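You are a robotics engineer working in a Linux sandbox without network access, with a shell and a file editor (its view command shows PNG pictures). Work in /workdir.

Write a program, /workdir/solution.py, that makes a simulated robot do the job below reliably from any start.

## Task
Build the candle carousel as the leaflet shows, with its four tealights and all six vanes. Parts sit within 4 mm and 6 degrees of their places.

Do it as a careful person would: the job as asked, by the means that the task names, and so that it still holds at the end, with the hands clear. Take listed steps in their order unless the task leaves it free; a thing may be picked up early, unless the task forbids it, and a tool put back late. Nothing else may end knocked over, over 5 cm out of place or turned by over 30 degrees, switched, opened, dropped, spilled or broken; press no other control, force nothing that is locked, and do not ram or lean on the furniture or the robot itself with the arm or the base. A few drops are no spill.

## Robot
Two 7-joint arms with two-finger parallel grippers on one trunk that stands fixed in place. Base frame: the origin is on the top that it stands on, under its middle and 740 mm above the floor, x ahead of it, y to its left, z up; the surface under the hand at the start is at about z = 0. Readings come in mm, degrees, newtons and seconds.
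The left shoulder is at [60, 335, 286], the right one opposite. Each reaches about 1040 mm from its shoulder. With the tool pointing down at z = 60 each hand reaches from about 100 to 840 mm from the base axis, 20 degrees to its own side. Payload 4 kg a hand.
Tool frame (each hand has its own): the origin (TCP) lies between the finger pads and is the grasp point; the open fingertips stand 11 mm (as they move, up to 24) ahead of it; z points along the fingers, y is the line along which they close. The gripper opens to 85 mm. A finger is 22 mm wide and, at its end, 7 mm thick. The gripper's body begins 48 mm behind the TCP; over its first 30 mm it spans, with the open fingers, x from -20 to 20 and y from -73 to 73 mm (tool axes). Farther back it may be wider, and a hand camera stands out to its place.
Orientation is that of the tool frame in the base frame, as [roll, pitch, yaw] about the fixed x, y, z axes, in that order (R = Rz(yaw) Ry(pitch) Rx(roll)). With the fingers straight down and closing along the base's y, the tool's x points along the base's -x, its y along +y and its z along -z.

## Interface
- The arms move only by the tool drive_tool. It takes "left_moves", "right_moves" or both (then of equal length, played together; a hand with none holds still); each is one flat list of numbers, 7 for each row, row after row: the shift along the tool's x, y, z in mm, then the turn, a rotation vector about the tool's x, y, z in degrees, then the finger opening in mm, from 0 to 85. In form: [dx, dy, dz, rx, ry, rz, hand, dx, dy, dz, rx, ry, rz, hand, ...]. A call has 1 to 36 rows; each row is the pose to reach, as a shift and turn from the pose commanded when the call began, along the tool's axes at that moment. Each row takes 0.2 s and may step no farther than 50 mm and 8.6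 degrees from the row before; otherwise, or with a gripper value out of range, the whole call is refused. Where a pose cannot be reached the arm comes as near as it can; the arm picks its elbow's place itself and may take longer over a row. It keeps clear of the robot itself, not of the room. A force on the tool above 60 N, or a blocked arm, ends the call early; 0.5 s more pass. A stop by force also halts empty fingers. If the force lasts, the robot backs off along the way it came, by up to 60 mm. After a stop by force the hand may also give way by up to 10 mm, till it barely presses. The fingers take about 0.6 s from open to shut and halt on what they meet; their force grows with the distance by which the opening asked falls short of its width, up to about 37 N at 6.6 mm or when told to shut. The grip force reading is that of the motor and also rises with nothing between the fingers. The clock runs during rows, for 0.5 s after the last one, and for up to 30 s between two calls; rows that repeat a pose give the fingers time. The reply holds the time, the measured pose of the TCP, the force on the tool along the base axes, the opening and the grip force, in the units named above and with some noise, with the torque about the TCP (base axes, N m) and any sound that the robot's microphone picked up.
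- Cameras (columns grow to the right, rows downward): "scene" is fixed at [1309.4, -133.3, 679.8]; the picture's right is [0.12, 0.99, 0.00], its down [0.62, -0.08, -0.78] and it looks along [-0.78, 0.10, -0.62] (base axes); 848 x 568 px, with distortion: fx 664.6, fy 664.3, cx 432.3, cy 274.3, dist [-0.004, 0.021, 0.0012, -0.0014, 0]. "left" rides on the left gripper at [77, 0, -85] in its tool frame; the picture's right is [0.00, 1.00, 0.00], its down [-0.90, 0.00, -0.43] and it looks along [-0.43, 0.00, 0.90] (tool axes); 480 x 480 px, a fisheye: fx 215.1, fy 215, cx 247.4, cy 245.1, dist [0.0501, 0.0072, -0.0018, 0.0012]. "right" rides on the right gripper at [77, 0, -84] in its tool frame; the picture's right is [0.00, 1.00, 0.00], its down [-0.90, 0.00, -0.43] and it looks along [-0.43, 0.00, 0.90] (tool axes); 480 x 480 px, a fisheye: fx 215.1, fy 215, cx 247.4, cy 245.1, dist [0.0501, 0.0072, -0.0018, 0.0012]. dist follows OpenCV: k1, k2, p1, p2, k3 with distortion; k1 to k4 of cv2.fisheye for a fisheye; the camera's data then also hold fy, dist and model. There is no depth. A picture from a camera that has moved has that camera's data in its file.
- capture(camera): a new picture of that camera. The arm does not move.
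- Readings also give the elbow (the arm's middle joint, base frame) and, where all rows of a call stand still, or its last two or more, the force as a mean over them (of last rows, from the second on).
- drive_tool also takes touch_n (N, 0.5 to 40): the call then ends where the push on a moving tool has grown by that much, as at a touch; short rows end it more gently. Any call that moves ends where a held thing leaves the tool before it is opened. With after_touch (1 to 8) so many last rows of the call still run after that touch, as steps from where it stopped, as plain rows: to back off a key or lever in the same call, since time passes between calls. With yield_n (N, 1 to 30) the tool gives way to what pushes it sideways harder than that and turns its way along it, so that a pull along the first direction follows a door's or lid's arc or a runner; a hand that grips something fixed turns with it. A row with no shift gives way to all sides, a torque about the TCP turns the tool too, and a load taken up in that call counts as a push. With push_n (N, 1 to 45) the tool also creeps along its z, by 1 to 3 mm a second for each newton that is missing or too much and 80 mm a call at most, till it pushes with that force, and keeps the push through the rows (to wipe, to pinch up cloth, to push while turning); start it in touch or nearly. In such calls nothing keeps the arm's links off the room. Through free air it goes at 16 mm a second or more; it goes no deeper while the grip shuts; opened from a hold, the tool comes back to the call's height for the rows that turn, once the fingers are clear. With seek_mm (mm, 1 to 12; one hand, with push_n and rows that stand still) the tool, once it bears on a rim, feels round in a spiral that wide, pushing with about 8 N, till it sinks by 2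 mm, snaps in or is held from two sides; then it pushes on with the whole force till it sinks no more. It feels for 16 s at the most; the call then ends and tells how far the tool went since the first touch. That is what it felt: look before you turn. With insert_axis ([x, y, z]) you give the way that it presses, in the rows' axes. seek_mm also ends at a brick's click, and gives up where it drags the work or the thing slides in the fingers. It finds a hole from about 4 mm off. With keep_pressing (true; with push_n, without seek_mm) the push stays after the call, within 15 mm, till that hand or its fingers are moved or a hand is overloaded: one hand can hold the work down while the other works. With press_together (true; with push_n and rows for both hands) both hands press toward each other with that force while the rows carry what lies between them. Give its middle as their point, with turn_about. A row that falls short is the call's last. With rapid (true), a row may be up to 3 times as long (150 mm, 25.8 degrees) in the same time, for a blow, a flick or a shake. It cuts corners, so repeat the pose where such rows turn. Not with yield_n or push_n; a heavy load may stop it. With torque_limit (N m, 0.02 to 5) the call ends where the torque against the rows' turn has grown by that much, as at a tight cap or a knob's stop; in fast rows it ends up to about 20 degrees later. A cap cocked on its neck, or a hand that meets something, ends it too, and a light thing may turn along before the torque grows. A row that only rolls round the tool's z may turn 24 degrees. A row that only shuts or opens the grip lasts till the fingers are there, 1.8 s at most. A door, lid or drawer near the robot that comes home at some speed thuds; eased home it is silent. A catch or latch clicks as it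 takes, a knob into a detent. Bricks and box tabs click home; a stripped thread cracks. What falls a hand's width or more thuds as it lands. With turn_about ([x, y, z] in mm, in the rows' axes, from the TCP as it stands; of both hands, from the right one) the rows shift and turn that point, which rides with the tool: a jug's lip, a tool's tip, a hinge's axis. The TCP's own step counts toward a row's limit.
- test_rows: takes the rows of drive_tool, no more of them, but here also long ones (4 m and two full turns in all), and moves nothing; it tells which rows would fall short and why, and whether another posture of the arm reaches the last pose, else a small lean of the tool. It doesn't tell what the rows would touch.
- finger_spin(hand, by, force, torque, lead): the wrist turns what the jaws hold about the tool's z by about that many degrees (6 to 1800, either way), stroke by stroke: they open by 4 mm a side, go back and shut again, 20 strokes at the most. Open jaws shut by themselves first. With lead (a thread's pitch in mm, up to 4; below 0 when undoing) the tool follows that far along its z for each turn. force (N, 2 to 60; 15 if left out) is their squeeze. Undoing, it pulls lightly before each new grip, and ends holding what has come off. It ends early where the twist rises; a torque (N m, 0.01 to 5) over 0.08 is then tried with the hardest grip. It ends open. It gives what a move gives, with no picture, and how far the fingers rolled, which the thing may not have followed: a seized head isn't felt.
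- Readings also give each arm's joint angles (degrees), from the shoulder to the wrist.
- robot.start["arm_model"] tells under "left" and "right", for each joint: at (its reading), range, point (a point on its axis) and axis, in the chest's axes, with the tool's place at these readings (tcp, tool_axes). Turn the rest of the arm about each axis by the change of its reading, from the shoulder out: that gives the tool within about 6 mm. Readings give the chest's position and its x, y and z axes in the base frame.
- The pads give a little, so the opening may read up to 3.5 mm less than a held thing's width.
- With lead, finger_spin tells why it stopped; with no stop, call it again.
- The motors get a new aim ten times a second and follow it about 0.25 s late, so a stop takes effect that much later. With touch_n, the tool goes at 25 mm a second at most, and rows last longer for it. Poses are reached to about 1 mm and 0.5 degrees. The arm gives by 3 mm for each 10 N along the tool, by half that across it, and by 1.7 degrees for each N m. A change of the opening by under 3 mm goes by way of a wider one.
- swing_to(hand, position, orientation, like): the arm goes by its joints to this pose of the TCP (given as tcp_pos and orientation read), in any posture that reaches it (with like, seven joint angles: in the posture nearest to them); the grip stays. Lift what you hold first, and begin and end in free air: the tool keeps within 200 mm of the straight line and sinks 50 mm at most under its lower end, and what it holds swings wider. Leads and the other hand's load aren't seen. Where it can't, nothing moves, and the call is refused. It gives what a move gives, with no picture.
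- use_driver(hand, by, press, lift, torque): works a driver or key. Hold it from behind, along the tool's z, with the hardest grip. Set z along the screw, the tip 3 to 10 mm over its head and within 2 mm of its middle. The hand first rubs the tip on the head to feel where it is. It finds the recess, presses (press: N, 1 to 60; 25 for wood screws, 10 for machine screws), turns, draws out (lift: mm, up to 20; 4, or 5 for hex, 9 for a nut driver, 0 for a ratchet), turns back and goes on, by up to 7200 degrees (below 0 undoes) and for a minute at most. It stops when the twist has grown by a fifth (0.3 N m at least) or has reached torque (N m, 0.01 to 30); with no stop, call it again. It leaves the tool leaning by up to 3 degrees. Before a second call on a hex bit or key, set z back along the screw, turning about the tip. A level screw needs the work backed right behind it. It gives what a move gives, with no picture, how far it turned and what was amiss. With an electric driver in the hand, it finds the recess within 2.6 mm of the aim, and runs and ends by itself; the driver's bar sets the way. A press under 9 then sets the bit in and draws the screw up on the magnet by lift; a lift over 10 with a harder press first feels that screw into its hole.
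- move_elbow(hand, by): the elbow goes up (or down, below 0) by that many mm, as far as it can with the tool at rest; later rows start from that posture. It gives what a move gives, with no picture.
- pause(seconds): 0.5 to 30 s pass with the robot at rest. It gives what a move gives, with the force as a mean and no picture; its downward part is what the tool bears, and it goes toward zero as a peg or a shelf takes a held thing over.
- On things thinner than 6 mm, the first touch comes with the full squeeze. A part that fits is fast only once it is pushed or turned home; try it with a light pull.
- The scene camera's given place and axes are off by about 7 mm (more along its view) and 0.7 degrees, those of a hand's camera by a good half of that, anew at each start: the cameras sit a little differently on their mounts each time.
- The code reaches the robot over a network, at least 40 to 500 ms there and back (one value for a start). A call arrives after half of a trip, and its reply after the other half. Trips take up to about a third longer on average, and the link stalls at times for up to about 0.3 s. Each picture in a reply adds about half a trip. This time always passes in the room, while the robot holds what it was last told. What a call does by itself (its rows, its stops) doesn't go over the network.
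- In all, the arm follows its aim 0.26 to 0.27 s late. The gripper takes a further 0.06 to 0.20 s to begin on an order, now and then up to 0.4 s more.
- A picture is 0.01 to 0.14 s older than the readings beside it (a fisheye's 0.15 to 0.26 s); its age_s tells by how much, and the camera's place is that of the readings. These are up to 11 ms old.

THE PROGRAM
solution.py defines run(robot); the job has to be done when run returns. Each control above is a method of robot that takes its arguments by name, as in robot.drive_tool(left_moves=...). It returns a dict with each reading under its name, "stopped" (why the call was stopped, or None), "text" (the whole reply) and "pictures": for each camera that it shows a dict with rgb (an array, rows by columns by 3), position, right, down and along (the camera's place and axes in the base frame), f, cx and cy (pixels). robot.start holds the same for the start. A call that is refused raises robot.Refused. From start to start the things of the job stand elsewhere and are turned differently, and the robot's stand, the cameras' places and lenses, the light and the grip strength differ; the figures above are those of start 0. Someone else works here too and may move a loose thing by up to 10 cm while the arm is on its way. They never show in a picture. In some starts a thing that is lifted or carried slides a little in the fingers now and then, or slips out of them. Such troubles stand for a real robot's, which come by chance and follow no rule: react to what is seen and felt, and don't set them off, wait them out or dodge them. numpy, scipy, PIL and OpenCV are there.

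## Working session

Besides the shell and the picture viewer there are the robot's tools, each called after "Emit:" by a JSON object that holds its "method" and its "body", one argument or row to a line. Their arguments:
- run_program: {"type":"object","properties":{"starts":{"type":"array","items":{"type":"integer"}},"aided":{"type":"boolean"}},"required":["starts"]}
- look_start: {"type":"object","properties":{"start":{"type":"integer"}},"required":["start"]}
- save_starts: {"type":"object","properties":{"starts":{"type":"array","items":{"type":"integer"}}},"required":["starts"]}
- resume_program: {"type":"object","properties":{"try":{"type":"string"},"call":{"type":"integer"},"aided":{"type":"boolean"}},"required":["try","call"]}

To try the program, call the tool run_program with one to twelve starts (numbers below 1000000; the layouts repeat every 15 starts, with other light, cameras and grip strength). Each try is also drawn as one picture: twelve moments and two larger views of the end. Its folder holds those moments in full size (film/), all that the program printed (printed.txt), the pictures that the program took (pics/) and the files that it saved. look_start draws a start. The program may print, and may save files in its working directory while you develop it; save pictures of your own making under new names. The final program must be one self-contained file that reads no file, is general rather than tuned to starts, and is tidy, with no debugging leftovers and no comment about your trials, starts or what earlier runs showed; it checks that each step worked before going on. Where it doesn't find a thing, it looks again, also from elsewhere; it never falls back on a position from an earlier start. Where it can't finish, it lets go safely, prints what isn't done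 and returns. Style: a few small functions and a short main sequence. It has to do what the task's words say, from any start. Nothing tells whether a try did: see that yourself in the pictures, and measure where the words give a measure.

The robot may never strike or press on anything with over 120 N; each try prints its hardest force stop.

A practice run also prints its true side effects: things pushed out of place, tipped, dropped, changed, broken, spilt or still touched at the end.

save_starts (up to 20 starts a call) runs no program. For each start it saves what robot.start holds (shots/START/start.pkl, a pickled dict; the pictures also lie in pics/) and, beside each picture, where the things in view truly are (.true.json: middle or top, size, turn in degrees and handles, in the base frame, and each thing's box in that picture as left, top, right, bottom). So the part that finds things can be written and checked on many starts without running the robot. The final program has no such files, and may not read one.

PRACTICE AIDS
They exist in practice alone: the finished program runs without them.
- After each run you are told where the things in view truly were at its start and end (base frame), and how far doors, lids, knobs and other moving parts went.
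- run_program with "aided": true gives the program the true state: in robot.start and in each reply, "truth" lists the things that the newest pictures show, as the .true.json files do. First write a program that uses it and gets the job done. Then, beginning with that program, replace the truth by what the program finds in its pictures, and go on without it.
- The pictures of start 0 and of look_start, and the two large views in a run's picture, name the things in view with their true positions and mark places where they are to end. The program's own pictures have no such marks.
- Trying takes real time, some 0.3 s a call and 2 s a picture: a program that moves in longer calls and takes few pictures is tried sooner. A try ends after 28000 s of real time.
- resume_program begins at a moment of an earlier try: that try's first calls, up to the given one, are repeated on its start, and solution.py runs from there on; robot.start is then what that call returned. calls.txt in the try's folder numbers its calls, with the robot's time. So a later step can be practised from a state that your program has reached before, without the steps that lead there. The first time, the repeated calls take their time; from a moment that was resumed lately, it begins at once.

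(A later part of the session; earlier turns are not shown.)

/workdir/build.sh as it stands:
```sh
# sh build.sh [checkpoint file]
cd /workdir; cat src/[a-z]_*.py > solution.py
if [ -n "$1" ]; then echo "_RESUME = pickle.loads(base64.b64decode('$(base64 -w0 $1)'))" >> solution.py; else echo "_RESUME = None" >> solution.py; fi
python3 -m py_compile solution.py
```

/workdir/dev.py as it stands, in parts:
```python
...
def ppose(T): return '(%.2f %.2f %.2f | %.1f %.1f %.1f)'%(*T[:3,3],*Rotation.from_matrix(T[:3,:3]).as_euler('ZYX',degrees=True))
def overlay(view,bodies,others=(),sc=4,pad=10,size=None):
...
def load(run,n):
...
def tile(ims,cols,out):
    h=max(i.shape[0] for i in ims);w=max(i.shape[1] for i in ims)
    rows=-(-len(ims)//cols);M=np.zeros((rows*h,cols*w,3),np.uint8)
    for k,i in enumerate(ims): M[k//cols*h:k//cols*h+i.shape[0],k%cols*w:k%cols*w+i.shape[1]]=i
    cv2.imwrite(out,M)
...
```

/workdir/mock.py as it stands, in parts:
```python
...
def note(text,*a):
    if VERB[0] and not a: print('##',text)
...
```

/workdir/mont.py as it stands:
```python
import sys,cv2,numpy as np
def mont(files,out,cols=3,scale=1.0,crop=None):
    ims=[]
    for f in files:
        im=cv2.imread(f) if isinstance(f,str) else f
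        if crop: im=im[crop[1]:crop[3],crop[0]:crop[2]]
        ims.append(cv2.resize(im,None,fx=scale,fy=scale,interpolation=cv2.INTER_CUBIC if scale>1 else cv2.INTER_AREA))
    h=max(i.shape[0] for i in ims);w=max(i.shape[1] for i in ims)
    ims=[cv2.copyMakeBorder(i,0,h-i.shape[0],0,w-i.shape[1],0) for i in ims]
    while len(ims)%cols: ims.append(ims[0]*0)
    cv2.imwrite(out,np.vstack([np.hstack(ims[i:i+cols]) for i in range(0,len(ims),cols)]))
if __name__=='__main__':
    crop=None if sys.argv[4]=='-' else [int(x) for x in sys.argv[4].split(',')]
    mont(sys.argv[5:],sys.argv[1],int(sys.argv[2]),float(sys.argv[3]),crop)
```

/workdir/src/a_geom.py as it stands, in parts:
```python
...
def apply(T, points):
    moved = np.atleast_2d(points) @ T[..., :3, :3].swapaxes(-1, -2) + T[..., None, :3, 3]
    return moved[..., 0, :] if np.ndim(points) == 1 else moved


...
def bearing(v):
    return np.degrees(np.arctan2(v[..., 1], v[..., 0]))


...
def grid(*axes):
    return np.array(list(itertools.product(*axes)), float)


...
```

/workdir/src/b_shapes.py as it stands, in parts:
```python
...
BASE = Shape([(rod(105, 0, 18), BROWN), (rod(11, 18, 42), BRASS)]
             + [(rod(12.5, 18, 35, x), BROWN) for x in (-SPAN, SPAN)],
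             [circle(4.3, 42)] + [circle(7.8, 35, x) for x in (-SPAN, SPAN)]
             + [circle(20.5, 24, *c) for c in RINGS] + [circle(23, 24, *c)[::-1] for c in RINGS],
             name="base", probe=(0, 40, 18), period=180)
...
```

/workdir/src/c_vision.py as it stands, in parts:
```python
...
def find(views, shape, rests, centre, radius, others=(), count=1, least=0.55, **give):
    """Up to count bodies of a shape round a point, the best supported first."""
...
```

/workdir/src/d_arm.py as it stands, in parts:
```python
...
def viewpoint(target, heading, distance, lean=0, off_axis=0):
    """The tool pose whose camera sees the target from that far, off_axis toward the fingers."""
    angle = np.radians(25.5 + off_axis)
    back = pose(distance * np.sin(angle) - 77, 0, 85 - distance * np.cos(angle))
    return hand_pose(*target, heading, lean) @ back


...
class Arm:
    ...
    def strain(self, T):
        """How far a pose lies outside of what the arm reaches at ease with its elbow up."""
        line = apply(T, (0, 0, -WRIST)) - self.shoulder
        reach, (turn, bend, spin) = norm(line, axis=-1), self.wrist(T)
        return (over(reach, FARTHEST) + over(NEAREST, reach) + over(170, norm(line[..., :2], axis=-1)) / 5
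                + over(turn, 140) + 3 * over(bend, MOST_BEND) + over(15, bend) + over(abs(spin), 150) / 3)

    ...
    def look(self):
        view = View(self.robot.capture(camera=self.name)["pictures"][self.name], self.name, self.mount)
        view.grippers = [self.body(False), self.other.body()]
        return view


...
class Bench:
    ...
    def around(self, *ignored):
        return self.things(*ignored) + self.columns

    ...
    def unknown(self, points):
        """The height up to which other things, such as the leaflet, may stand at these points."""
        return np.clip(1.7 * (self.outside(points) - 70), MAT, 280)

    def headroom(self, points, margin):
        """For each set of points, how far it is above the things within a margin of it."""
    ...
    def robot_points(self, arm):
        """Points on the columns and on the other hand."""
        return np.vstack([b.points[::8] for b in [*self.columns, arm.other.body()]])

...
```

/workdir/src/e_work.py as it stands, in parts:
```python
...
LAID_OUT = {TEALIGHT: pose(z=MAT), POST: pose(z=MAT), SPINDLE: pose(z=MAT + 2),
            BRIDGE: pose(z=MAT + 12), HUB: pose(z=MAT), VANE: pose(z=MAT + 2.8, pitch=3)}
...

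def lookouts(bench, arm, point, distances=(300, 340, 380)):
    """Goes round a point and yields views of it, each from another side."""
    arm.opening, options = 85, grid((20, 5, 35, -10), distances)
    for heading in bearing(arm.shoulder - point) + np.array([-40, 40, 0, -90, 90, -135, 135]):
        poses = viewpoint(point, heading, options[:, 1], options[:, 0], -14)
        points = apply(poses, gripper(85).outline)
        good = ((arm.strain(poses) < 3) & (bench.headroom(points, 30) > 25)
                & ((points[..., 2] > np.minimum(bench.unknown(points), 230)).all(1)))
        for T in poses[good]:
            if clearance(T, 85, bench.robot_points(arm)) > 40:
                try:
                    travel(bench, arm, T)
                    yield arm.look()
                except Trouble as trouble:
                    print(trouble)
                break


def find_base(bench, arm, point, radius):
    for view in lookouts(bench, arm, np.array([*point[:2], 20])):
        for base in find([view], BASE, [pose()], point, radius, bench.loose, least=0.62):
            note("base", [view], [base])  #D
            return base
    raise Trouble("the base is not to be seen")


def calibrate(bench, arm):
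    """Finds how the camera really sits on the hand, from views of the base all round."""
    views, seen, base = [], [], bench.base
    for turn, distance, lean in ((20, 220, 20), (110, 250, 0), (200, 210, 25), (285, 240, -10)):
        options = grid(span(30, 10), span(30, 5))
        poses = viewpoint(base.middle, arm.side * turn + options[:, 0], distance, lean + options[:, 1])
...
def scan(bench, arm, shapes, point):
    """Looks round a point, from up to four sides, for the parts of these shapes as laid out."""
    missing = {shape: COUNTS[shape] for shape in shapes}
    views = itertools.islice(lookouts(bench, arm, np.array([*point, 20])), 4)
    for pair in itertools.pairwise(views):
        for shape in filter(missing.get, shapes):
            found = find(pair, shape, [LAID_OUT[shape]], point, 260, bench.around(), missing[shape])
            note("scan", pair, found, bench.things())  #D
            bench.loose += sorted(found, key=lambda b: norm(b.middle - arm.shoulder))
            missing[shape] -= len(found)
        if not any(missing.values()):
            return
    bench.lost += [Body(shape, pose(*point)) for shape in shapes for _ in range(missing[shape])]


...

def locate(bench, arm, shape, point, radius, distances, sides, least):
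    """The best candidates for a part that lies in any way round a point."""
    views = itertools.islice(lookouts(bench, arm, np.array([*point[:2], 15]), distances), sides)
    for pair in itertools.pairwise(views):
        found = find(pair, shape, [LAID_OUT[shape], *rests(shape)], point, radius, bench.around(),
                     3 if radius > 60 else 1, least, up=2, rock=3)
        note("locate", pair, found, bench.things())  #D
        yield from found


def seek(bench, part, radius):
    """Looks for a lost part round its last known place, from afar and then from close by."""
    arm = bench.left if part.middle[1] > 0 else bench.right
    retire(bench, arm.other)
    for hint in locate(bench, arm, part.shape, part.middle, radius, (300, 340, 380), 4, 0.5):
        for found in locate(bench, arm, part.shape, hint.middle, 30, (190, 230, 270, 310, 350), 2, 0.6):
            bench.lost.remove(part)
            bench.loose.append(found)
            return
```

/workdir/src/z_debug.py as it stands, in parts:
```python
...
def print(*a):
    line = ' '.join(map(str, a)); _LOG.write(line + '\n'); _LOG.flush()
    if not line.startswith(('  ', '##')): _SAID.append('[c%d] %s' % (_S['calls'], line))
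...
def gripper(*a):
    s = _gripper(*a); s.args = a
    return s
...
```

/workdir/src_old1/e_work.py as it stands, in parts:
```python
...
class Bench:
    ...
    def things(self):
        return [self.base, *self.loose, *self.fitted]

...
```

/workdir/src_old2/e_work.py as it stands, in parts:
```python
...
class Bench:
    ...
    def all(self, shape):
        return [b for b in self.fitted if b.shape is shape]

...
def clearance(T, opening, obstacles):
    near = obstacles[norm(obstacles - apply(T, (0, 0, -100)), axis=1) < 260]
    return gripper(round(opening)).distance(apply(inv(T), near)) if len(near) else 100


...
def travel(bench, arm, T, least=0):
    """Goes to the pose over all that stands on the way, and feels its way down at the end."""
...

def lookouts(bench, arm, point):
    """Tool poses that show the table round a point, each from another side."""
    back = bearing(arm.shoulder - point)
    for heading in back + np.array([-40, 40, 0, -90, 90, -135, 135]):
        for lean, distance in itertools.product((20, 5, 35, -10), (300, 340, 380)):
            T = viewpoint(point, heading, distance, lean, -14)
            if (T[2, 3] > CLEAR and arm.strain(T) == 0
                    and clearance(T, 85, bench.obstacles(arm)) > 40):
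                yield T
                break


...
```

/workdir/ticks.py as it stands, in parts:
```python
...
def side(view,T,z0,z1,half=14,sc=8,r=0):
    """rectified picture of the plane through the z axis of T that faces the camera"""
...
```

```bash
cd /workdir && python3 - <<'E'
p='src/e_work.py'; s=open(p).read()
a=s.index('def lookouts('); b=s.index('def find_base(')
s=s[:a]+'''def lookouts(bench, arm, point, distances=(300, 340, 380)):
    """Goes round a point and yields views of it, each from another side."""
    point, options = np.array([*point[:2], 18]), grid((20, 5, 35, -10), distances)
    arm.opening = 85
    for heading in bearing(arm.shoulder - point) + np.array([-45, 0, 45, 90, 135, -135, -90]):
        poses = viewpoint(point, heading, options[:, 1], options[:, 0], -14)
        points = apply(poses, gripper(85).outline)
        good = ((arm.strain(poses) < 3) & (bench.headroom(points, 30) > 25)
                & ((points[..., 2] > np.minimum(bench.unknown(points), 230)).all(1)))
        for T in poses[good]:
            if clearance(T, 85, bench.robot_points(arm)) > 40:
                try:
                    travel(bench, arm, T)
                    yield arm.look()
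                except Trouble as trouble:
                    print(trouble)
                break


def in_threes(views):
    """The latest three views, each time that there is another; or the few that there are."""
    seen = []
    for view in views:
        seen.append(view)
        if len(seen) >= 3:
            yield seen[-3:]
    if 0 < len(seen) < 3:
        yield seen


'''+s[b:]
s=s.replace("lookouts(bench, arm, np.array([*point[:2], 20]))","lookouts(bench, arm, point)")
s=s.replace('''from up to four sides, for''','''from several sides, for''')
s=s.replace('''    views = itertools.islice(lookouts(bench, arm, np.array([*point, 20])), 4)
    for pair in itertools.pairwise(views):
        for shape in filter(missing.get, shapes):
            found = find(pair, shape, [LAID_OUT[shape]], point, 260, bench.around(), missing[shape])
            note("scan", pair, found, bench.things())  #D''','''    for views in itertools.islice(in_threes(lookouts(bench, arm, point)), 2):
        for shape in filter(missing.get, shapes):
            found = find(views, shape, [LAID_OUT[shape]], point, 260, bench.around(), missing[shape])
            note("scan", views, found, bench.things())  #D''')
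s=s.replace('''    views = itertools.islice(lookouts(bench, arm, np.array([*point[:2], 15]), distances), sides)
    for pair in itertools.pairwise(views):
        found = find(pair, shape,''','''    for views in itertools.islice(in_threes(lookouts(bench, arm, point, distances)), rounds):
        found = find(views, shape,''').replace('note("locate", pair','note("locate", views').replace("distances, sides, least","distances, rounds, least")
s=s.replace("(300, 340, 380), 4, 0.5)","(300, 340, 380), 2, 0.5)").replace("310, 350), 2, 0.6)","310, 350), 1, 0.6)")
open(p,'w').write(s)
E
sh build.sh && python3 mock.py 9
```

```text
## plan tealight right True cost 24 ((0, 0, 12), array([ 0., -0., 29., 60.,  0.,  0.]), array([ 720.,  -87.,   38., -161.,    0.,    0.]))
## short 0.0, off [0. 0. 0.]
## plan tealight right True cost 18 ((0, 0, 12), array([ -0.,  -0.,  29., -60.,   0.,   0.]), array([ 674., -140.,   38.,   79.,    0.,    0.]))
## short 0.0, off [0. 0. 0.]
## plan tealight right True cost 26 ((0, 0, 12), array([ 1.,  1., 30., 45.,  5.,  0.]), array([ 626., -193.,   39., -176.,    5.,    0.]))
## short 0.0, off [0. 0. 0.]
## plan tealight right True cost 17 ((0, 0, 12), array([ -0.,  -0.,  29., -15.,   0.,   0.]), array([ 582., -246.,   38.,  124.,    0.,    0.]))
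## short 0.0, off [ 0. -0.  0.]
## plan post left True cost 20 ((0, 0, 114), array([ -3.,   2., 124., -30., -20.,   0.]), array([ 71., 195., 133., 105., -20.,   0.]))
## short 0.0, off [ 0.  0. -0.]
## pressed short 0.0
## plan post left True cost 25 ((0, 0, 114), array([ -5.,  -1., 124.,  15., -25.,  -0.]), array([127., 250., 133., 150., -25.,   0.]))
## short 0.0, off [ 0.  0. -0.]
## pressed short 0.0
## plan spindle left True cost 0 ((0, 0, 150), array([ -0.,  -0., 155., -30.,   0.,   0.]), array([137., 139., 166., 105.,   0.,   0.]))
## short 0.0, off [-0.  0.  0.]
## plan bridge left True cost 10 ((0, 0, 6), array([  0.,   0.,  25., 180.,   0.,   0.]), array([296., 186.,  46.,  45.,   0.,   0.]))
## short 0.0, off [-0. -0.  0.]
## short 0.0, off [ 0. -0.  0.]
## pressed short 0.0
## plan hub left True cost 17 ((0, 0, 12), array([ -3.,   2.,  26., -30., -15.,  -0.]), array([239., 264.,  35., 135., -15.,   0.]))
## short 0.0, off [ 0. -0.  0.]
## pressed short 0.0
## plan vane right True cost 55 ((11, 0, 19), array([  3.,  -0.,  40.,   0., -20.,   0.]), array([ 780., -126.,   51.,  -41.,  -17.,    0.]))
## short 0.0, off [-0. -0.  0.]
## pressed short 0.0
## plan vane right True cost 35 ((11, 0, 19), array([ 9., -0., 38.,  0., -5., -0.]), array([ 754., -165.,   50.,  -41.,   -2.,    0.]))
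## short 0.0, off [ 0. -0.  0.]
## pressed short 0.0
## plan vane right True cost 36 ((11, 0, 19), array([11., -0., 37., -0.,  0.,  0.]), array([ 725., -200.,   49.,  -41.,    3.,    0.]))
## short 0.0, off [ 0. -0.  0.]
## pressed short 0.0
## plan vane right True cost 46 ((11, 0, 19), array([ 9., -0., 38.,  0., -5., -0.]), array([ 693., -234.,   50.,  -41.,   -2.,    0.]))
## short 0.0, off [ 0. -0.  0.]
## pressed short 0.0
## plan vane right True cost 47 ((11, 0, 19), array([11., -0., 37., -0.,  0.,  0.]), array([ 665., -270.,   49.,  -41.,    3.,    0.]))
## short 0.0, off [0. 0. 0.]
## pressed short 0.0
## plan vane right True cost 60 ((11, 0, 19), array([11., -0., 37., -0.,  0.,  0.]), array([ 635., -305.,   49.,  -41.,    3.,    0.]))
## short 0.0, off [ 0. -0.  0.]
## pressed short 0.0
9 15 15 rows 310 1876 strain 3 [] 29s
```

Emit:
{"method": "run_program", "body": {
  "starts": [1,2,9,14],
  "aided": true
}}

```text
start 1: the program ran to its end; ended at 793 s after 496 calls; force stops 0; side effects: none; picture: runs/015_start1/film.png
truly, at the start (base frame, mm): carousel base middle [517.0, 12.0, 21.0], turned 133.0 degrees; carousel vane middle [800.0, -122.0, 22.0], turned -37.0 degrees; carousel vane middle [772.0, -159.0, 22.0], turned -37.0 degrees; carousel vane middle [745.0, -195.0, 22.0], turned -37.0 degrees; carousel vane middle [717.0, -232.0, 22.0], turned -37.0 degrees; carousel vane middle [689.0, -269.0, 22.0], turned -37.0 degrees; carousel vane middle [661.0, -305.0, 22.0], turned -37.0 degrees; carousel tealight middle [705.0, -63.0, 17.0], turned 143.0 degrees; carousel tealight middle [663.0, -118.0, 17.0], turned 143.0 degrees; carousel tealight middle [621.0, -174.0, 17.0], turned 143.0 degrees; carousel tealight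 middle [578.0, -230.0, 17.0], turned 143.0 degrees; carousel post middle [147.0, 236.0, 81.0], turned 128.0 degrees; carousel post middle [206.0, 282.0, 81.0], turned 128.0 degrees; carousel spindle middle [206.0, 168.0, 96.0], turned 128.0 degrees; carousel bridge middle [370.0, 193.0, 27.0], turned -142.0 degrees; carousel hub middle [320.0, 281.0, 32.0], turned 128.0 degrees
truly, at the end (base frame, mm): carousel base middle [517.0, 12.0, 21.0], turned 133.0 degrees; carousel vane middle [454.0, 31.0, 192.0], turned 163.0 degrees; carousel vane middle [581.0, -8.0, 192.0], turned -17.0 degrees; carousel vane middle [469.0, -34.0, 192.0], turned -137.0 degrees; carousel vane middle [566.0, 57.0, 192.0], turned 43.0 degrees; carousel vane middle [503.0, 76.0, 192.0], turned 103.0 degrees; carousel vane middle [532.0, -54.0, 192.0], turned -77.0 degrees; carousel tealight middle [509.0, -64.0, 28.0], turned -129.0 degrees; carousel tealight middle [441.0, 7.0, 28.0], turned -114.0 degrees; carousel tealight middle [526.0, 87.0, 28.0], turned 126.0 degrees; carousel tealight middle [593.0, 17.0, 28.0], turned -174.0 degrees; carousel post middle [477.0, 54.0, 92.0], turned 5.0 degrees; carousel post middle [557.0, -31.0, 92.0], turned -10.0 degrees; carousel spindle middle [517.0, 12.0, 107.0], turned -100.0 degrees; carousel bridge middle [518.0, 12.0, 154.0], turned 133.0 degrees; carousel hub middle [517.0, 11.0, 195.0], turned -17.0 degrees
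 | sim 793 real 1415

start 2: the program ran to its end; ended at 106 s after 58 calls; force stops 0; side effects: none; picture: runs/015_start2/film.png
truly, at the start (base frame, mm): carousel base middle [494.0, -39.0, 21.0], turned 133.0 degrees; carousel vane middle [822.0, -198.0, 22.0], turned -42.0 degrees; carousel vane middle [791.0, -232.0, 22.0], turned -42.0 degrees; carousel vane middle [760.0, -266.0, 22.0], turned -42.0 degrees; carousel vane middle [729.0, -300.0, 22.0], turned -42.0 degrees; carousel vane middle [699.0, -334.0, 22.0], turned -42.0 degrees; carousel vane middle [668.0, -368.0, 22.0], turned -42.0 degrees; carousel tealight middle [733.0, -130.0, 17.0], turned 138.0 degrees; carousel tealight middle [686.0, -182.0, 17.0], turned 138.0 degrees; carousel tealight middle [639.0, -234.0, 17.0], turned 138.0 degrees; carousel tealight middle [592.0, -286.0, 17.0], turned 138.0 degrees; carousel post middle [172.0, 154.0, 81.0], turned 151.0 degrees; carousel post middle [209.0, 219.0, 81.0], turned 151.0 degrees; carousel spindle middle [253.0, 114.0, 96.0], turned 151.0 degrees; carousel bridge middle [394.0, 201.0, 27.0], turned -119.0 degrees; carousel hub middle [315.0, 263.0, 32.0], turned 151.0 degrees
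truly, at the end (base frame, mm): carousel base middle [494.0, -39.0, 21.0], turned 133.0 degrees; carousel vane middle [822.0, -198.0, 22.0], turned -42.0 degrees; carousel vane middle [791.0, -232.0, 22.0], turned -42.0 degrees; carousel vane middle [760.0, -266.0, 22.0], turned -42.0 degrees; carousel vane middle [729.0, -300.0, 22.0], turned -42.0 degrees; carousel vane middle [699.0, -334.0, 22.0], turned -42.0 degrees; carousel vane middle [668.0, -368.0, 22.0], turned -42.0 degrees; carousel tealight middle [733.0, -130.0, 17.0], turned 138.0 degrees; carousel tealight middle [686.0, -182.0, 17.0], turned 138.0 degrees; carousel tealight middle [639.0, -234.0, 17.0], turned 138.0 degrees; carousel tealight middle [592.0, -286.0, 17.0], turned 138.0 degrees; carousel post middle [172.0, 154.0, 81.0], turned 151.0 degrees; carousel post middle [209.0, 219.0, 81.0], turned 151.0 degrees; carousel spindle middle [253.0, 114.0, 96.0], turned 151.0 degrees; carousel bridge middle [394.0, 201.0, 27.0], turned -119.0 degrees; carousel hub middle [315.0, 263.0, 32.0], turned 151.0 degrees
[c58] Not finished: the right hand finds no way | sim 103 real 218

start 9: the program ran to its end; ended at 1069 s after 392 calls; force stops 0; side effects: none; picture: runs/015_start9/film.png
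truly, at the start (base frame, mm): carousel base middle [477.0, 32.0, 21.0], turned 163.0 degrees; carousel vane middle [811.0, -153.0, 22.0], turned -41.0 degrees; carousel vane middle [781.0, -188.0, 22.0], turned -41.0 degrees; carousel vane middle [750.0, -222.0, 22.0], turned -41.0 degrees; carousel vane middle [720.0, -257.0, 22.0], turned -41.0 degrees; carousel vane middle [690.0, -292.0, 22.0], turned -41.0 degrees; carousel vane middle [660.0, -327.0, 22.0], turned -41.0 degrees; carousel tealight middle [720.0, -87.0, 17.0], turned 139.0 degrees; carousel tealight middle [674.0, -140.0, 17.0], turned 139.0 degrees; carousel tealight middle [628.0, -193.0, 17.0], turned 139.0 degrees; carousel tealight middle [582.0, -246.0, 17.0], turned 139.0 degrees; carousel post middle [70.0, 199.0, 81.0], turned 135.0 degrees; carousel post middle [123.0, 252.0, 81.0], turned 135.0 degrees; carousel spindle middle [137.0, 139.0, 96.0], turned 135.0 degrees; carousel bridge middle [296.0, 186.0, 27.0], turned -135.0 degrees; carousel hub middle [236.0, 267.0, 32.0], turned 135.0 degrees
truly, at the end (base frame, mm): carousel base middle [477.0, 32.0, 21.0], turned 163.0 degrees; carousel vane middle [811.0, -153.0, 22.0], turned -41.0 degrees; carousel vane middle [781.0, -188.0, 22.0], turned -41.0 degrees; carousel vane middle [750.0, -222.0, 22.0], turned -41.0 degrees; carousel vane middle [720.0, -257.0, 22.0], turned -41.0 degrees; carousel vane middle [690.0, -292.0, 22.0], turned -41.0 degrees; carousel vane middle [660.0, -327.0, 22.0], turned -41.0 degrees; carousel tealight middle [447.0, 101.0, 28.0], turned -149.0 degrees; carousel tealight middle [505.0, -38.0, 28.0], turned -28.0 degrees; carousel tealight middle [557.0, 44.0, 31.0], turned -152.0 degrees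; carousel tealight middle [486.0, -150.0, 8.0], turned 93.0 degrees; carousel post middle [70.0, 199.0, 81.0], turned 135.0 degrees; carousel post middle [123.0, 252.0, 81.0], turned 135.0 degrees; carousel spindle middle [137.0, 139.0, 96.0], turned 135.0 degrees; carousel bridge middle [296.0, 186.0, 27.0], turned -135.0 degrees; carousel hub middle [236.0, 267.0, 32.0], turned 135.0 degrees
[c122] the tealight slipped out of the fingers; [c153] the right hand met something on its way down; [c354] the fingers met something beside the tealight; [c392] Not finished: a tealight could not be fitted | sim 1068 real 1838

start 14: the program ran to its end; ended at 1655 s after 764 calls; force stops 0; side effects: none; picture: runs/015_start14/film.png
truly, at the start (base frame, mm): carousel base middle [485.0, 74.0, 21.0], turned 129.0 degrees; carousel vane middle [848.0, -223.0, 22.0], turned -52.0 degrees; carousel vane middle [812.0, -252.0, 22.0], turned -52.0 degrees; carousel vane middle [776.0, -280.0, 22.0], turned -52.0 degrees; carousel vane middle [740.0, -308.0, 22.0], turned -52.0 degrees; carousel vane middle [704.0, -337.0, 22.0], turned -52.0 degrees; carousel vane middle [667.0, -365.0, 22.0], turned -52.0 degrees; carousel tealight middle [772.0, -142.0, 17.0], turned 128.0 degrees; carousel tealight middle [717.0, -185.0, 17.0], turned 128.0 degrees; carousel tealight middle [662.0, -228.0, 17.0], turned 128.0 degrees; carousel tealight middle [606.0, -271.0, 17.0], turned 128.0 degrees; carousel post middle [117.0, 229.0, 81.0], turned 137.0 degrees; carousel post middle [168.0, 284.0, 81.0], turned 137.0 degrees; carousel spindle middle [187.0, 172.0, 96.0], turned 137.0 degrees; carousel bridge middle [344.0, 224.0, 27.0], turned -133.0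 degrees; carousel hub middle [281.0, 303.0, 32.0], turned 137.0 degrees
truly, at the end (base frame, mm): carousel base middle [485.0, 74.0, 21.0], turned 129.0 degrees; carousel vane middle [848.0, -223.0, 22.0], turned -52.0 degrees; carousel vane middle [812.0, -252.0, 22.0], turned -52.0 degrees; carousel vane middle [776.0, -280.0, 22.0], turned -52.0 degrees; carousel vane middle [740.0, -308.0, 22.0], turned -52.0 degrees; carousel vane middle [704.0, -337.0, 22.0], turned -52.0 degrees; carousel vane middle [667.0, -365.0, 22.0], turned -52.0 degrees; carousel tealight middle [500.0, 149.0, 28.0], turned 137.0 degrees; carousel tealight middle [409.0, 76.0, 28.0], turned -58.0 degrees; carousel tealight middle [560.0, 73.0, 28.0], turned -58.0 degrees; carousel tealight middle [470.0, 0.0, 28.0], turned 77.0 degrees; carousel post middle [449.0, 120.0, 92.0], turned -94.0 degrees; carousel post middle [521.0, 29.0, 92.0], turned -5.0 degrees; carousel spindle middle [485.0, 75.0, 107.0], turned -50.0 degrees; carousel bridge middle [263.0, 54.0, 12.0], turned 58.0 degrees; carousel hub middle [283.0, 300.0, 32.0], turned 138.0 degrees
[c325] the bridge does not go in; [c454] the bridge does not go in; [c492] the fingers met something beside the bridge; [c527] the fingers met something beside the bridge; [c663] the bridge does not go in; [c701] the fingers met something beside the bridge; [c732] the fingers met something beside the bridge; [c764] the fingers met something beside the bridge; [c764] Not finished: a bridge could not be fitted | sim 1654 real 3301
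```

```bash
cd /workdir && f=runs/015_start2/log.txt; grep -n 'SWING\|ELBOW' $f | cut -c1-160; grep -E '^  c[0-9]+ t[0-9/]+ r ' $f | sed -E 's/ d\[[^]]*\]//; s/ F\[[^]]*\]//' | cut -c1-140; grep TEST $f | sed -E 's/.*\(row/(row/' | cut -c1-150 | awk 'NR%8==1'
```

```text
2:  SWING 4.4 [119.3, -25.0, 69.9, 95.1, 29.6, 88.9, 130.3] [392.7, -234.5, 385.7] stopped (right hand): the arm was blocked (upper arm on something outside); t
3:  ELBOW {'hand': 'right', 'by': 400} [161.7, -484.1, 663.9]
25:  SWING 95.7 [117.0, -18.6, 85.1, 78.4, 26.2, 87.9, 82.4] [483.1, -288.2, 459.9] stopped (right hand): the arm was blocked (forearm on something outside); th
27:  ELBOW {'hand': 'right', 'by': 400} [447.4, -348.9, 448.7]
29:  ELBOW {'hand': 'right', 'by': 400} [448.9, -349.4, 439.9]
  c1 t1/2 r n1 p[ 391.8 -240.5  340.1] o[0. 0. 0.] w85.1 j128,-30,79,97,30,89,129 e650   
  c5 t10/12 r n14 p[ 499.6 -282.6  323.6] o[-68.7   1.8  -0.5] w85.1 j142,-30,112,81,25,86,82 e652   {'hardest press of base, trunk or arm s
  c35 t92/191 r n2 p[ 500.1 -282.9  333.9] o[-68.7   1.8  -0.5] w85.1 j142,-29,113,80,25,87,83 e652   {'hardest press of base, trunk or arm 
  c38 t99/200 r n14 p[515.  -45.5 134.1] o[-19.8  20.    0.1] w85.1 j175,-68,106,66,43,89,103 e448   {'hardest press of base, trunk or arm s
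  c41 t102/206 r n11 p[516.6 -46.3 186.6] o[-20.3  20.    0.3] w85.1 j175,-69,95,62,49,98,99 e439   {'hardest press of base, trunk or arm so
(row 14: joint 1 at its end (1 is at the shoulder); short by 5.0 mm and 5.0 degrees; another posture of the arm reaches the last pose)
(row 2: joint 1 at its end (1 is at the shoulder); short by 20.0 mm and 3.0 degrees; another posture of the arm reaches the last pose)
```

```bash
cd /workdir && f=runs/015_start14/log.txt; n=$(grep -n 'plan bridge' $f | head -1 | cut -d: -f1); tail -n +$n $f | head -60 | sed -E 's/ j-?[0-9,-]+ e[0-9]+//; s/ +/ /g' | cut -c1-420 | head -44
```

```text
## plan bridge left True cost 22 ((0, 0, 6), array([-0., -0., 25., -0., 0., 0.]), array([343., 224., 46., 47., 0., -0.]))
 c227 t499/865 l n13 d[ 18.6 -110. 10.7] p[408. 155.9 232.2] o[132. 0.1 0.4] F[-0.6 0.1 -0.1] w42.1 
 c228 t503/869 l n13 d[-94.1 1.3 107.3] p[342.5 225.1 125.2] o[46.7 0.2 0.2] F[ 0. -0.2 -1.3] w42.1 
 c229 t505/872 l n4 d[-0. 0. 38.6] p[342.3 224.6 87.2] o[46.7 0.2 0.1] F[0. 0.6 0.2] w42.1 touch_n=5 
 c231 t508/875 r n8 d[-59.4 70.3 -25.9] p[456.5 -89.5 245.4] o[ 80.4 -24.9 -0. ] F[ 0.4 0.2 -0.2] w85.4 
## pre-grasp [n31] | bridge (342.4 224.8 21.0 | 46.7 0.0 -0.0) s0.96 TRUE d[ 1.6 -0.8 0. ] y-133 t0 was (342.8 224.1 21.0 | 46.7 0.0 -0.0)
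 c233 t511/879 l n4 d[-0.2 0.8 12. ] p[341.5 225.6 74.4] o[46.7 0.2 0.2] F[ 0.8 -0.1 -0.7] w42.1 touch_n=4 
 c234 t514/882 l n8 d[ 0. -0. 28.] p[341.6 225.8 46.6] o[46.7 0.2 0.1] F[-0.7 0. 0.1] w42.1 touch_n=4 
 c235 t515/883 l n1 d[ 0.1 -0.5 0.1] p[341.7 225.8 46.7] o[46.7 0.2 0.1] F[-0.7 0.1 0.6] w42.1 touch_n=4 
 c236 t516/884 l n1 d[ 0.1 -0.5 0.2] p[341.6 224.8 45.7] o[46.7 0.2 0.1] F[-0.8 1.3 -0.3] w42.1 touch_n=4 
 c237 t518/887 l n1 d[ 0. -0. -0.] p[341.9 224.9 46.1] o[46.7 0.2 0.2] F[-0.4 -0.4 0.2] w21.9 
 c238 t520/891 l n6 d[ 0. -0. -30.] p[343. 224.9 77.3] o[46.7 0.2 0.1] F[-0.9 0.7 1.3] w21.9 
 c240 t525/903 l n18 d[ 49. -198.1 -156.9] p[453.3 53. 233.3] o[127.3 0. 0.1] F[-0.7 0.1 -0.2] w21.9 
 c241 t526/905 l n1 d[-0. -0. 6.1] p[453.2 53. 227. ] o[127.8 -0.1 0.1] F[0.1 0.2 0.4] w21.9 touch_n=5 
## sight [n32] | bridge (452.5 54.4 202.0 | 127.6 -0.2 0.1) s0.91 TRUE d[ 0.5 -1.4 -0. ] y-52 t0 | base (484.4 75.3 0.3 | 128.5 0.2 -0.1) s0.85 TRUE d[ 0.6 -1.3 -0.3] y129 t0 | post (521.2 30.9 17.5 | -141.2 -0.4 0.4) s0.82 TRUE d[-0.2 -2.6 3. ] y-5 t0 | post (448.1 120.9 19.8 | 128.6 -0.7 -0.6) s0.81 TRUE d[1. 0.2 0.7] y-94 t0 | spindle (484.2 75.0 21.3 | 173.7 -0.2 0.1) s0.82 TRUE d[ 0.4 -1.1 0.7] y-50 t0 was (452.
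 c244 t532/920 l n4 d[ 2.7 -38.5 -0.3] p[485.4 74.1 226.7] o[130.3 0. 0.2] F[ 0.4 -0.1 0.3] w21.9 touch_n=4 
 c245 t533/923 l n2 d[-0. -0. 7.5] p[485.4 73.9 220.1] o[130.3 0. 0.2] F[0.2 0.4 0.4] w21.9 touch_n=4 
 c246 t538/931 l n19 d[-0.1 -0. 27.5] p[485.8 74.4 192.1] o[130.3 0. 0.2] F[ 0.2 0. -1. ] w21.9 touch_n=2.5 
## short -2.9, off [ 0.1 0.6 -2.9]
 c247 t539/933 l n1 d[-0.4 0. -6. ] p[485.5 74.7 198.2] o[130.3 0. 0.2] F[-0.3 -0.5 0.3] w21.9 touch_n=4 
## sight [n33] | bridge (484.7 76.0 173.3 | 130.0 -0.3 0.2) s0.91 TRUE d[ 0.2 -1. -0.3] y-50 t0 | base (484.3 75.4 0.4 | 128.3 0.2 -0.1) s0.84 TRUE d[ 0.8 -1.4 -0.4] y129 t0 | post (520.8 30.7 21.2 | -141.4 1.8 -1.1) s0.91 TRUE d[ 1.1 0.8 -0.7] y-5 t0 | post (447.9 121.2 19.9 | 128.3 -0.5 -0.3) s0.91 TRUE d[ 1. -0.6 0.6] y-94 t0 was (484.8 76.0 173.2 | 130.1 -0.1 0.2)
 c250 t542/942 l n3 d[1.2 2.5 7.6] p[483.9 72.5 190.5] o[127.3 0. 0.1] F[-1.3 -0.6 -0.4] w21.9 touch_n=4 
 c251 t543/944 l n1 d[0.4 0.1 0. ] p[484. 72.6 190.7] o[127.3 0. 0.1] F[ 0. -0.2 0.1] w21.9 touch_n=4 
 c252 t544/946 l n1 d[0.4 0.2 0.1] p[484.1 71.5 190.7] o[127.3 0. 0.1] F[ 0.5 0. -0.2] w21.9 touch_n=4 
 c253 t546/950 l n14 d[-0.1 -0. 20.3] p[484.7 71.3 187.7] o[127.3 0.3 0.1] F[ 0.1 1.2 -0.1] w21.9 touch_n=2.5 row 5: TOUCH 
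## short 14.8, off [ 0.5 -0.3 14.8]
 c254 t547/952 l n1 d[ 0. 0. -3.2] p[484.5 71.5 191. ] o[127.3 0.3 0.1] F[-0.4 -0.5 -0.4] w21.9 
 c255 t548/955 l n1 d[-0.8 -0.3 0.5] p[484.8 72.4 191.1] o[127.3 0.4 0.1] F[ 0.5 -0.9 -0.2] w21.9 touch_n=4 
 c256 t549/957 l n1 d[0.1 0.4 0.3] p[484.7 72.3 190.8] o[127.3 0.3 0.1] F[-0.1 -0.1 -0.4] w21.9 touch_n=4 
 c257 t550/959 l n1 d[0.1 0.3 0.2] p[483.4 72.3 189.4] o[127.3 0.3 0.1] F[0.7 0.4 0. ] w21.9 touch_n=4 
 c258 t552/961 l n1 d[ 0.4 -0.1 -0.4] p[484.6 71.4 190.6] o[127.3 0.3 0.1] F[0. 0.7 0.2] w21.9 touch_n=4 
 c259 t553/964 l n14 d[-0.1 -0. 20.5] p[484.6 71.1 187.7] o[127.3 0.4 0.1] F[-0.3 0.6 1.3] w21.9 touch_n=2.5 row 5: TOUCH 
## short 14.8, off [ 0.5 -0.6 14.8]
 c260 t554/967 l n1 d[ 0. 0. -3.2] p[483.4 71.3 190.8] o[127.3 0.3 0.1] F[ 0. -0.2 -0.6] w21.9 
 c261 t556/970 l n1 d[-1. -0.1 0.5] p[483.5 72.6 190.3] o[127.3 0.3 0.1] F[ 0. -0.3 -0.2] w21.9 touch_n=4 
 c262 t557/972 l n1 d[ 0.3 0.2 -0. ] p[483.5 72.5 190.4] o[127.3 0.3 0.1] F[ 0.5 -0.4 0.4] w21.9 touch_n=4 
 c263 t558/974 l n1 d[ 0.2 0.2 -0. ] p[483.7 71.2 190.4] o[127.3 0.3 0.1] F[ 0.5 0. -0.2] w21.9 touch_n=4 
 c264 t559/976 l n1 d[-0.2 -0.1 -0. ] p[483.7 71.3 190.3] o[127.3 0.3 0.1] F[-0.1 -0.1 -0.7] w21.9 touch_n=4 
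 c265 t561/980 l n14 d[-0.1 -0. 20.6] p[483.8 71.6 187.7] o[127.3 0.4 0.1] F[0.6 0.2 1.2] w21.9 touch_n=2.5 row 5: TOUCH 
## short 14.8, off [-0.3 -0.1 14.8]
 c266 t562/982 l n1 d[ 0. 0. -3.2] p[483.5 72. 190.8] o[127.3 0.3 0.1] F[ 0.7 0.5 -0.3] w21.9 
 c267 t563/985 l n1 d[ 0. 0. -8.] p[483.5 72. 198.4] o[127.3 0.4 0.1] F[-0.8 0.6 -0.3] w21.9 
 c268 t564/987 l n1 d[ 0.2 -0.9 1. ] p[484.7 72.1 196.8] o[127.3 0.3 0.1] F[-0.2 -0.6 0.1] w21.9 touch_n=4 
## sight [n34] | bridge (483.9 73.2 172.1 | 127.0 0.5 0.0) s0.92 TRUE d[ 0.1 -1.2 -0.1] y-53 t0 | base (484.2 75.3 0.6 | 128.3 0.3 -0.1) s0.85 TRUE d[ 0.9 -1.3 -0.6] y129 t0 | post (520.4 30.7 21.4 | -141.6 2.1 -1.4) s0.86 TRUE d[ 1.5 1.3 -0.9] y-5 t0 | post (447.8 121.4 19.9 | 128.2 -0.5 -0.2) s0.90 TRUE d[ 1. -0.7 0.6] y-94 t0 was (484.1 73.4 171.9 | 127.0 0.0 0.1)
```

```bash
cd /workdir && grep -m3 'hardest press' runs/015_start2/log.txt | sed -E 's/.*\{/{/' ; python3 - <<'E'
from dev import *
ims=[]
for n in (32,33):
    d=load('015_start14',n)
    ims+=[overlay(v,[b for b in d['bodies'] if b.shape is not BASE],d['others']+[d['bodies'][1]],size=480,pad=20) for v in d['views']]
    print([ppose(v.T) for v in d['views']])
    print([(t['centre'],t['tilt']) for t in d['truth'] if 'post' in t['name']])
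tile(ims,4,'v/a.png')
E
ls runs/015_start2/film | head -20; grep '## released.*post' runs/015_start14/log.txt | cut -c1-200
```

```text
{'hardest press of base, trunk or arm so far': '68 N', 'stops so far': 2}
{'hardest press of base, trunk or arm so far': '68 N', 'stops so far': 2}
{'hardest press of base, trunk or arm so far': '68 N', 'stops so far': 2}
['(496.95 -1.90 311.66 | -141.8 -0.0 154.2)', '(440.67 -193.51 285.52 | 170.2 0.0 129.5)']
[([449.0, 120.0, 92.0], 0), ([521.0, 29.0, 92.0], 0)]
['(531.46 21.80 283.06 | -139.3 -0.0 154.3)', '(440.71 -193.44 285.63 | 170.2 -0.0 129.5)']
[([449.0, 120.0, 92.0], 0), ([521.0, 29.0, 92.0], 0)]
00_0s.png
01_6s.png
02_14s.png
03_24s.png
04_32s.png
05_41s.png
06_56s.png
07_61s.png
08_92s.png
09_99s.png
10_105s.png
11_106s.png
## released [n24] | post (521.5 31.7 19.1 | -141.5 0.5 -0.2) s0.84 TRUE d[-0.2 -2.1  1.4] y-5 t0 was (521.9 30.5 18.9 | -141.5 0.4 0.3)
## released [n27] | post (448.7 120.1 19.2 | 128.3 0.6 0.4) s0.84 TRUE d[ 0.4 -0.9  1.3] y-94 t0 was (448.9 120.2 19.5 | 128.3 0.2 0.3)
```

View /workdir/v/a.png

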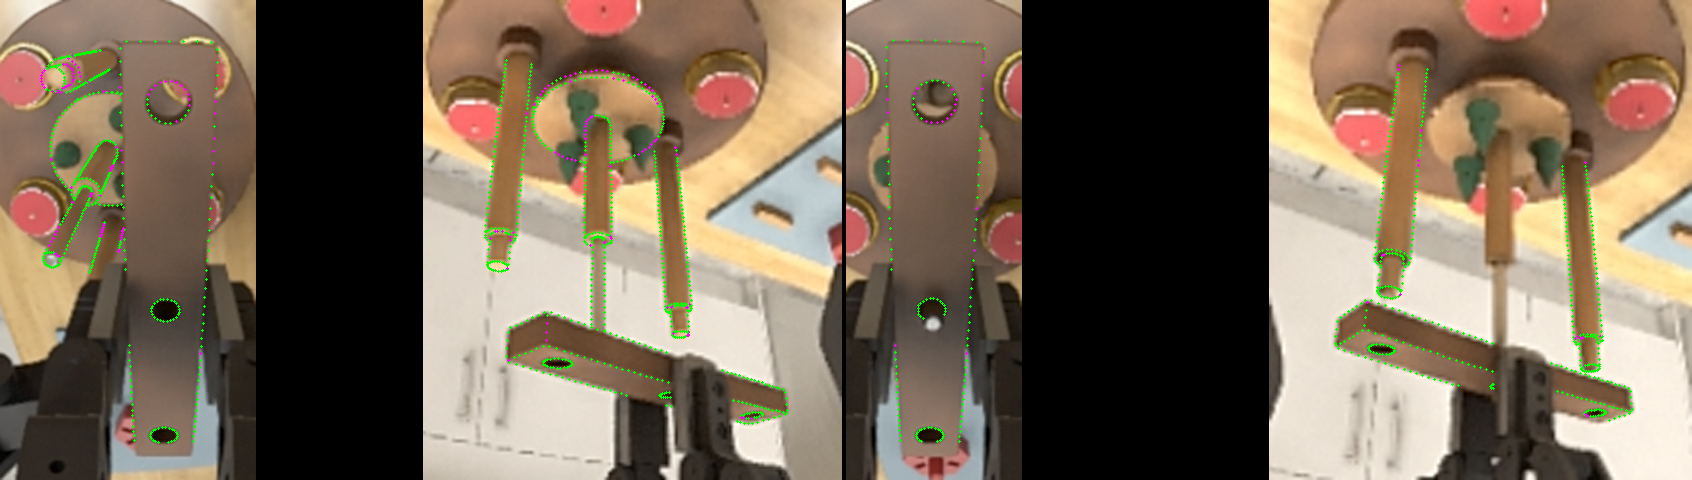

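View /workdir/runs/015_start2/film.png

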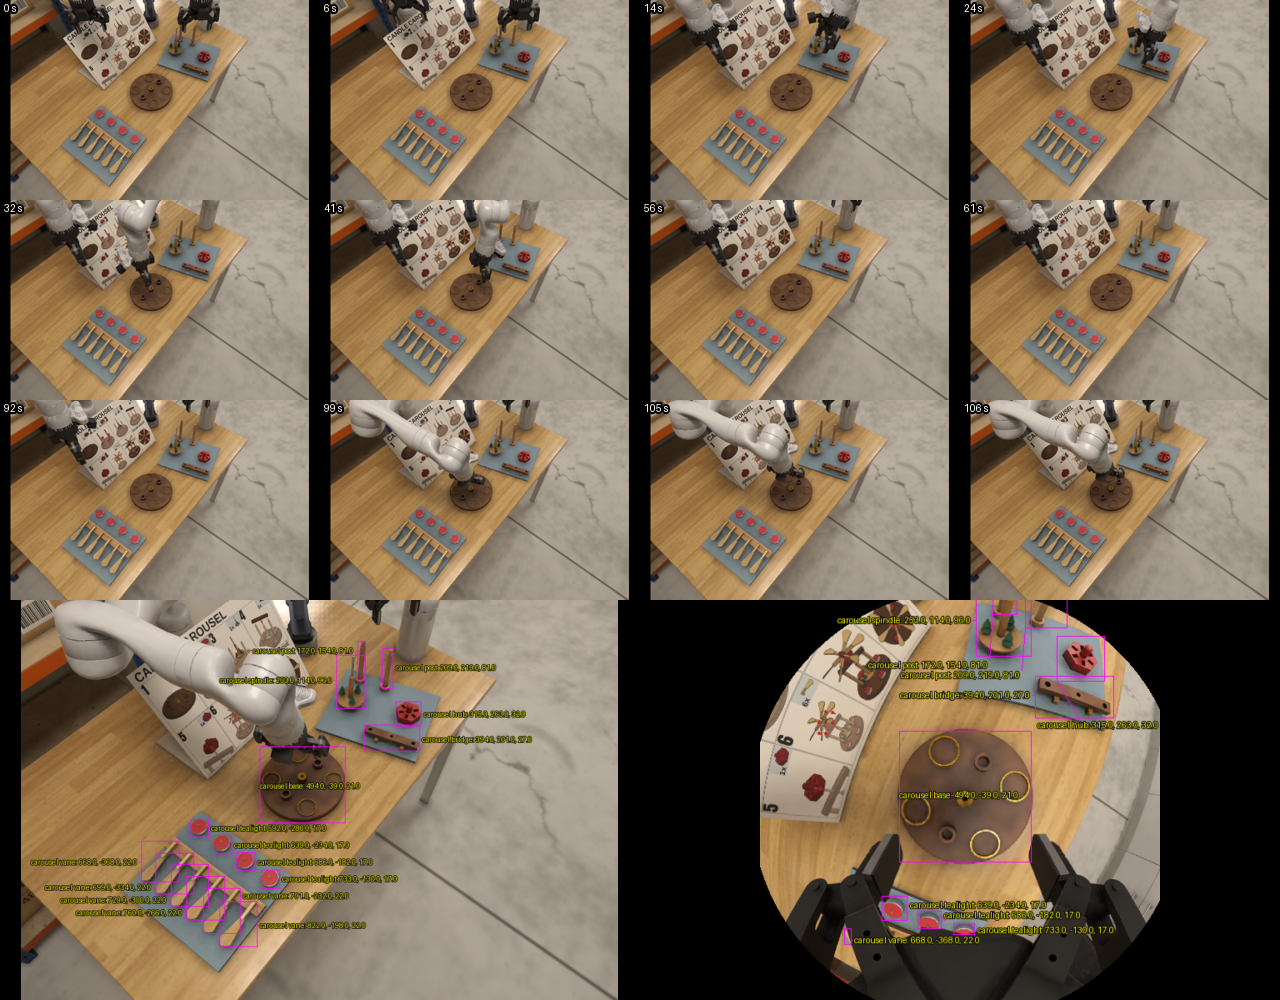

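```bash
cd /workdir && f=runs/015_start9/log.txt; n=$(grep -n 'slipped' $f | head -1 | cut -d: -f1); sed -n "$((n-5)),$((n))p" $f | sed -E 's/ j-?[0-9,-]+ e[0-9]+//; s/ +/ /g' | cut -c1-220;  tail -n +$n $f | grep -v '^  ' | sed -E 's/ +/ /g; s/array//g' | cut -c1-210 | head -42
```

```text
 c117 t274/535 r n4 d[-0.2 -0.3 12. ] p[ 627.9 -193.7 65.2] o[59.9 0.1 -0.1] F[-0.5 -0.3 0.2] w54.2 touch_n=4 
 c118 t276/538 r n8 d[-0. -0. 28.] p[ 628. -193.4 37.5] o[59.9 0.1 -0.1] F[ 0.4 0.5 -0.9] w54.2 touch_n=4 
 c119 t278/540 r n1 d[-0. -0. 0.] p[ 628. -193.5 37.3] o[59.9 0.1 -0.1] F[-0.6 -0.8 0.3] w37.9 
 c120 t279/544 r n5 d[ -0. -0. -30.] p[ 628.4 -193. 68.2] o[59.9 0.1 -0.1] F[-0.7 -0.2 0.1] w37.9 
 c122 t283/550 r n15 d[-185.7 208.2 -21.2] p[543.2 66.4 88. ] o[130.5 0.1 0.1] F[-0.1 0.1 -0.2] w0.1 row 15: the held thing left the tool; the commanded pose is now the measured one 
the tealight slipped out of the fingers
the tealight slipped out of the fingers
## locate [n17]
## locate [n18]
## plan tealight right True cost 17 ((0, 0, 12), ([ -0., -0., 29., -30., 0., 0.]), ([ 582., -246., 38., -30., -0., 0.]))
## pre-grasp [n19] | tealight (582.2 -246.1 9.0 | -0.0 -0.0 0.0) s0.88 TRUE d[-0.2 0.1 0.1] y139 t0 was (582.0 -245.7 9.0 | -0.0 -0.0 0.0)
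the right hand met something on its way down
## locate [n20] | tealight (557.3 42.0 16.2 | 0.0 0.2 2.1) s0.84 TRUE d[-0.3 2.3 6.9] y-152 t11
## locate [n21] | tealight (556.8 43.0 38.6 | 124.9 -1.9 179.2) s0.90 TRUE d[0.3 0.8 0.4] y-152 t11
## locate [n22] | tealight (496.0 -168.3 14.8 | 120.0 0.4 178.7) s0.97 TRUE d[ 0.8 -0.7 1.2] y109 t0
## locate [n23] | tealight (496.5 -168.8 13.7 | -120.0 0.1 179.4) s0.93 TRUE d[ 0.6 -0.2 2.2] y109 t0
## plan tealight right True cost inf None
## plan tealight left True cost inf None
## plan tealight right False cost 80 ((0, 0, 4), ([ -0., 0., -8., 105., 0., 180.]), ([ 497., -169., 22., 135., -1., 0.]))
## plan tealight left False cost 80 ((0, 0, 4), ([ -0., 0., -8., 105., 0., 180.]), ([ 497., -169., 22., 135., -1., 0.]))
## pre-grasp [n24] | tealight (495.3 -168.5 13.8 | -113.0 0.1 179.7) s0.89 TRUE d[ 1.8 -0.5 2.1] y109 t0 was (496.5 -168.8 13.7 | -120.0 0.1 179.4)
## locate [n25] | tealight (483.5 -151.1 10.8 | 105.4 -3.0 -179.8) s0.94 TRUE d[-0.3 -0.3 5.1] y-81 t0
## locate [n26] | tealight (483.4 -151.4 13.1 | -60.0 -0.0 179.9) s0.98 TRUE d[-0.4 0.4 2.8] y-81 t0
## plan tealight right True cost inf None
## plan tealight left True cost inf None
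## plan tealight right False cost 80 ((0, 0, 4), ([ 0., 0., -8., -0., 0., 180.]), ([ 483., -151., 21., -60., -0., -0.]))
## plan tealight left False cost 80 ((0, 0, 4), ([ -1., 2., -10., -75., 10., 180.]), ([ 481., -152., 23., 15., -10., -0.]))
## pre-grasp [n27] | tealight (483.9 -152.6 13.1 | -63.5 -0.1 -179.9) s0.79 TRUE d[-0.9 1.6 2.9] y-81 t0 was (483.4 -151.4 13.1 | -60.0 -0.0 179.9)
## locate [n28] | tealight (486.2 -150.0 14.4 | -50.2 -1.0 -179.4) s0.94 TRUE d[-0.4 -1. 1.5] y-73 t0
## locate [n29] | tealight (486.7 -150.6 12.0 | 175.4 -0.8 178.6) s0.96 TRUE d[-0.6 -0.6 3.9] y-73 t0
## plan tealight right True cost inf None
## plan tealight left True cost inf None
## plan tealight right False cost 81 ((0, 0, 4), ([ 1., 1., -8., -120., 5., -180.]), ([ 486., -150., 20., -65., -3., -0.]))
## plan tealight left False cost 82 ((0, 0, 4), ([ 0., -0., -8., -90., 0., 180.]), ([ 487., -151., 20., -95., 1., -1.]))
## pre-grasp [n30] | tealight (487.7 -154.0 11.9 | 174.0 -0.8 178.4) s0.76 TRUE d[-1.6 2.7 4.1] y-73 t0 was (486.7 -150.6 12.0 | 175.4 -0.8 178.6)
## locate [n31] | tealight (475.3 -156.8 13.9 | 150.8 -1.8 177.2) s0.93 TRUE d[-0.3 -0.7 2. ] y-21 t0
## locate [n32] | tealight (475.8 -156.8 11.8 | -150.3 0.1 179.2) s0.95 TRUE d[-0.8 -0.3 4.1] y-21 t0
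## plan tealight right True cost inf None
## plan tealight left True cost inf None
## plan tealight right False cost 80 ((0, 0, 4), ([ -0., 1., -9., -75., 5., 180.]), ([ 476., -156., 21., -75., -4., -0.]))
## plan tealight left False cost 81 ((0, 0, 4), ([ 0., -0., -8., -45., -0., 180.]), ([ 476., -157., 20., -105., 1., -1.]))
## pre-grasp [n33] | tealight (476.2 -159.8 12.1 | -151.9 -0.1 179.1) s0.80 TRUE d[-1.2 2.7 3.9] y-21 t0 was (475.8 -156.8 11.8 | -150.3 0.1 179.2)
## locate [n34] | tealight (486.4 -149.8 12.0 | -69.7 3.2 178.8) s0.94 TRUE d[-0.1 -0.5 4. ] y-9 t0
## locate [n35] | tealight (486.4 -150.3 11.8 | 174.0 -1.6 178.6) s0.95 TRUE d[-0.2 0. 4.2] y-9 t0
## plan tealight right True cost inf None
## plan tealight left True cost inf None
## plan tealight right False cost 82 ((0, 0, 4), ([ 1., 1., -8., -135., 5., -180.]), ([ 486., -150., 20., -51., -3., -0.]))
## plan tealight left False cost 81 ((0, 0, 4), ([ -0., 0., -8., 45., 0., 180.]), ([ 487., -150., 20., 129., -2., 0.]))
```

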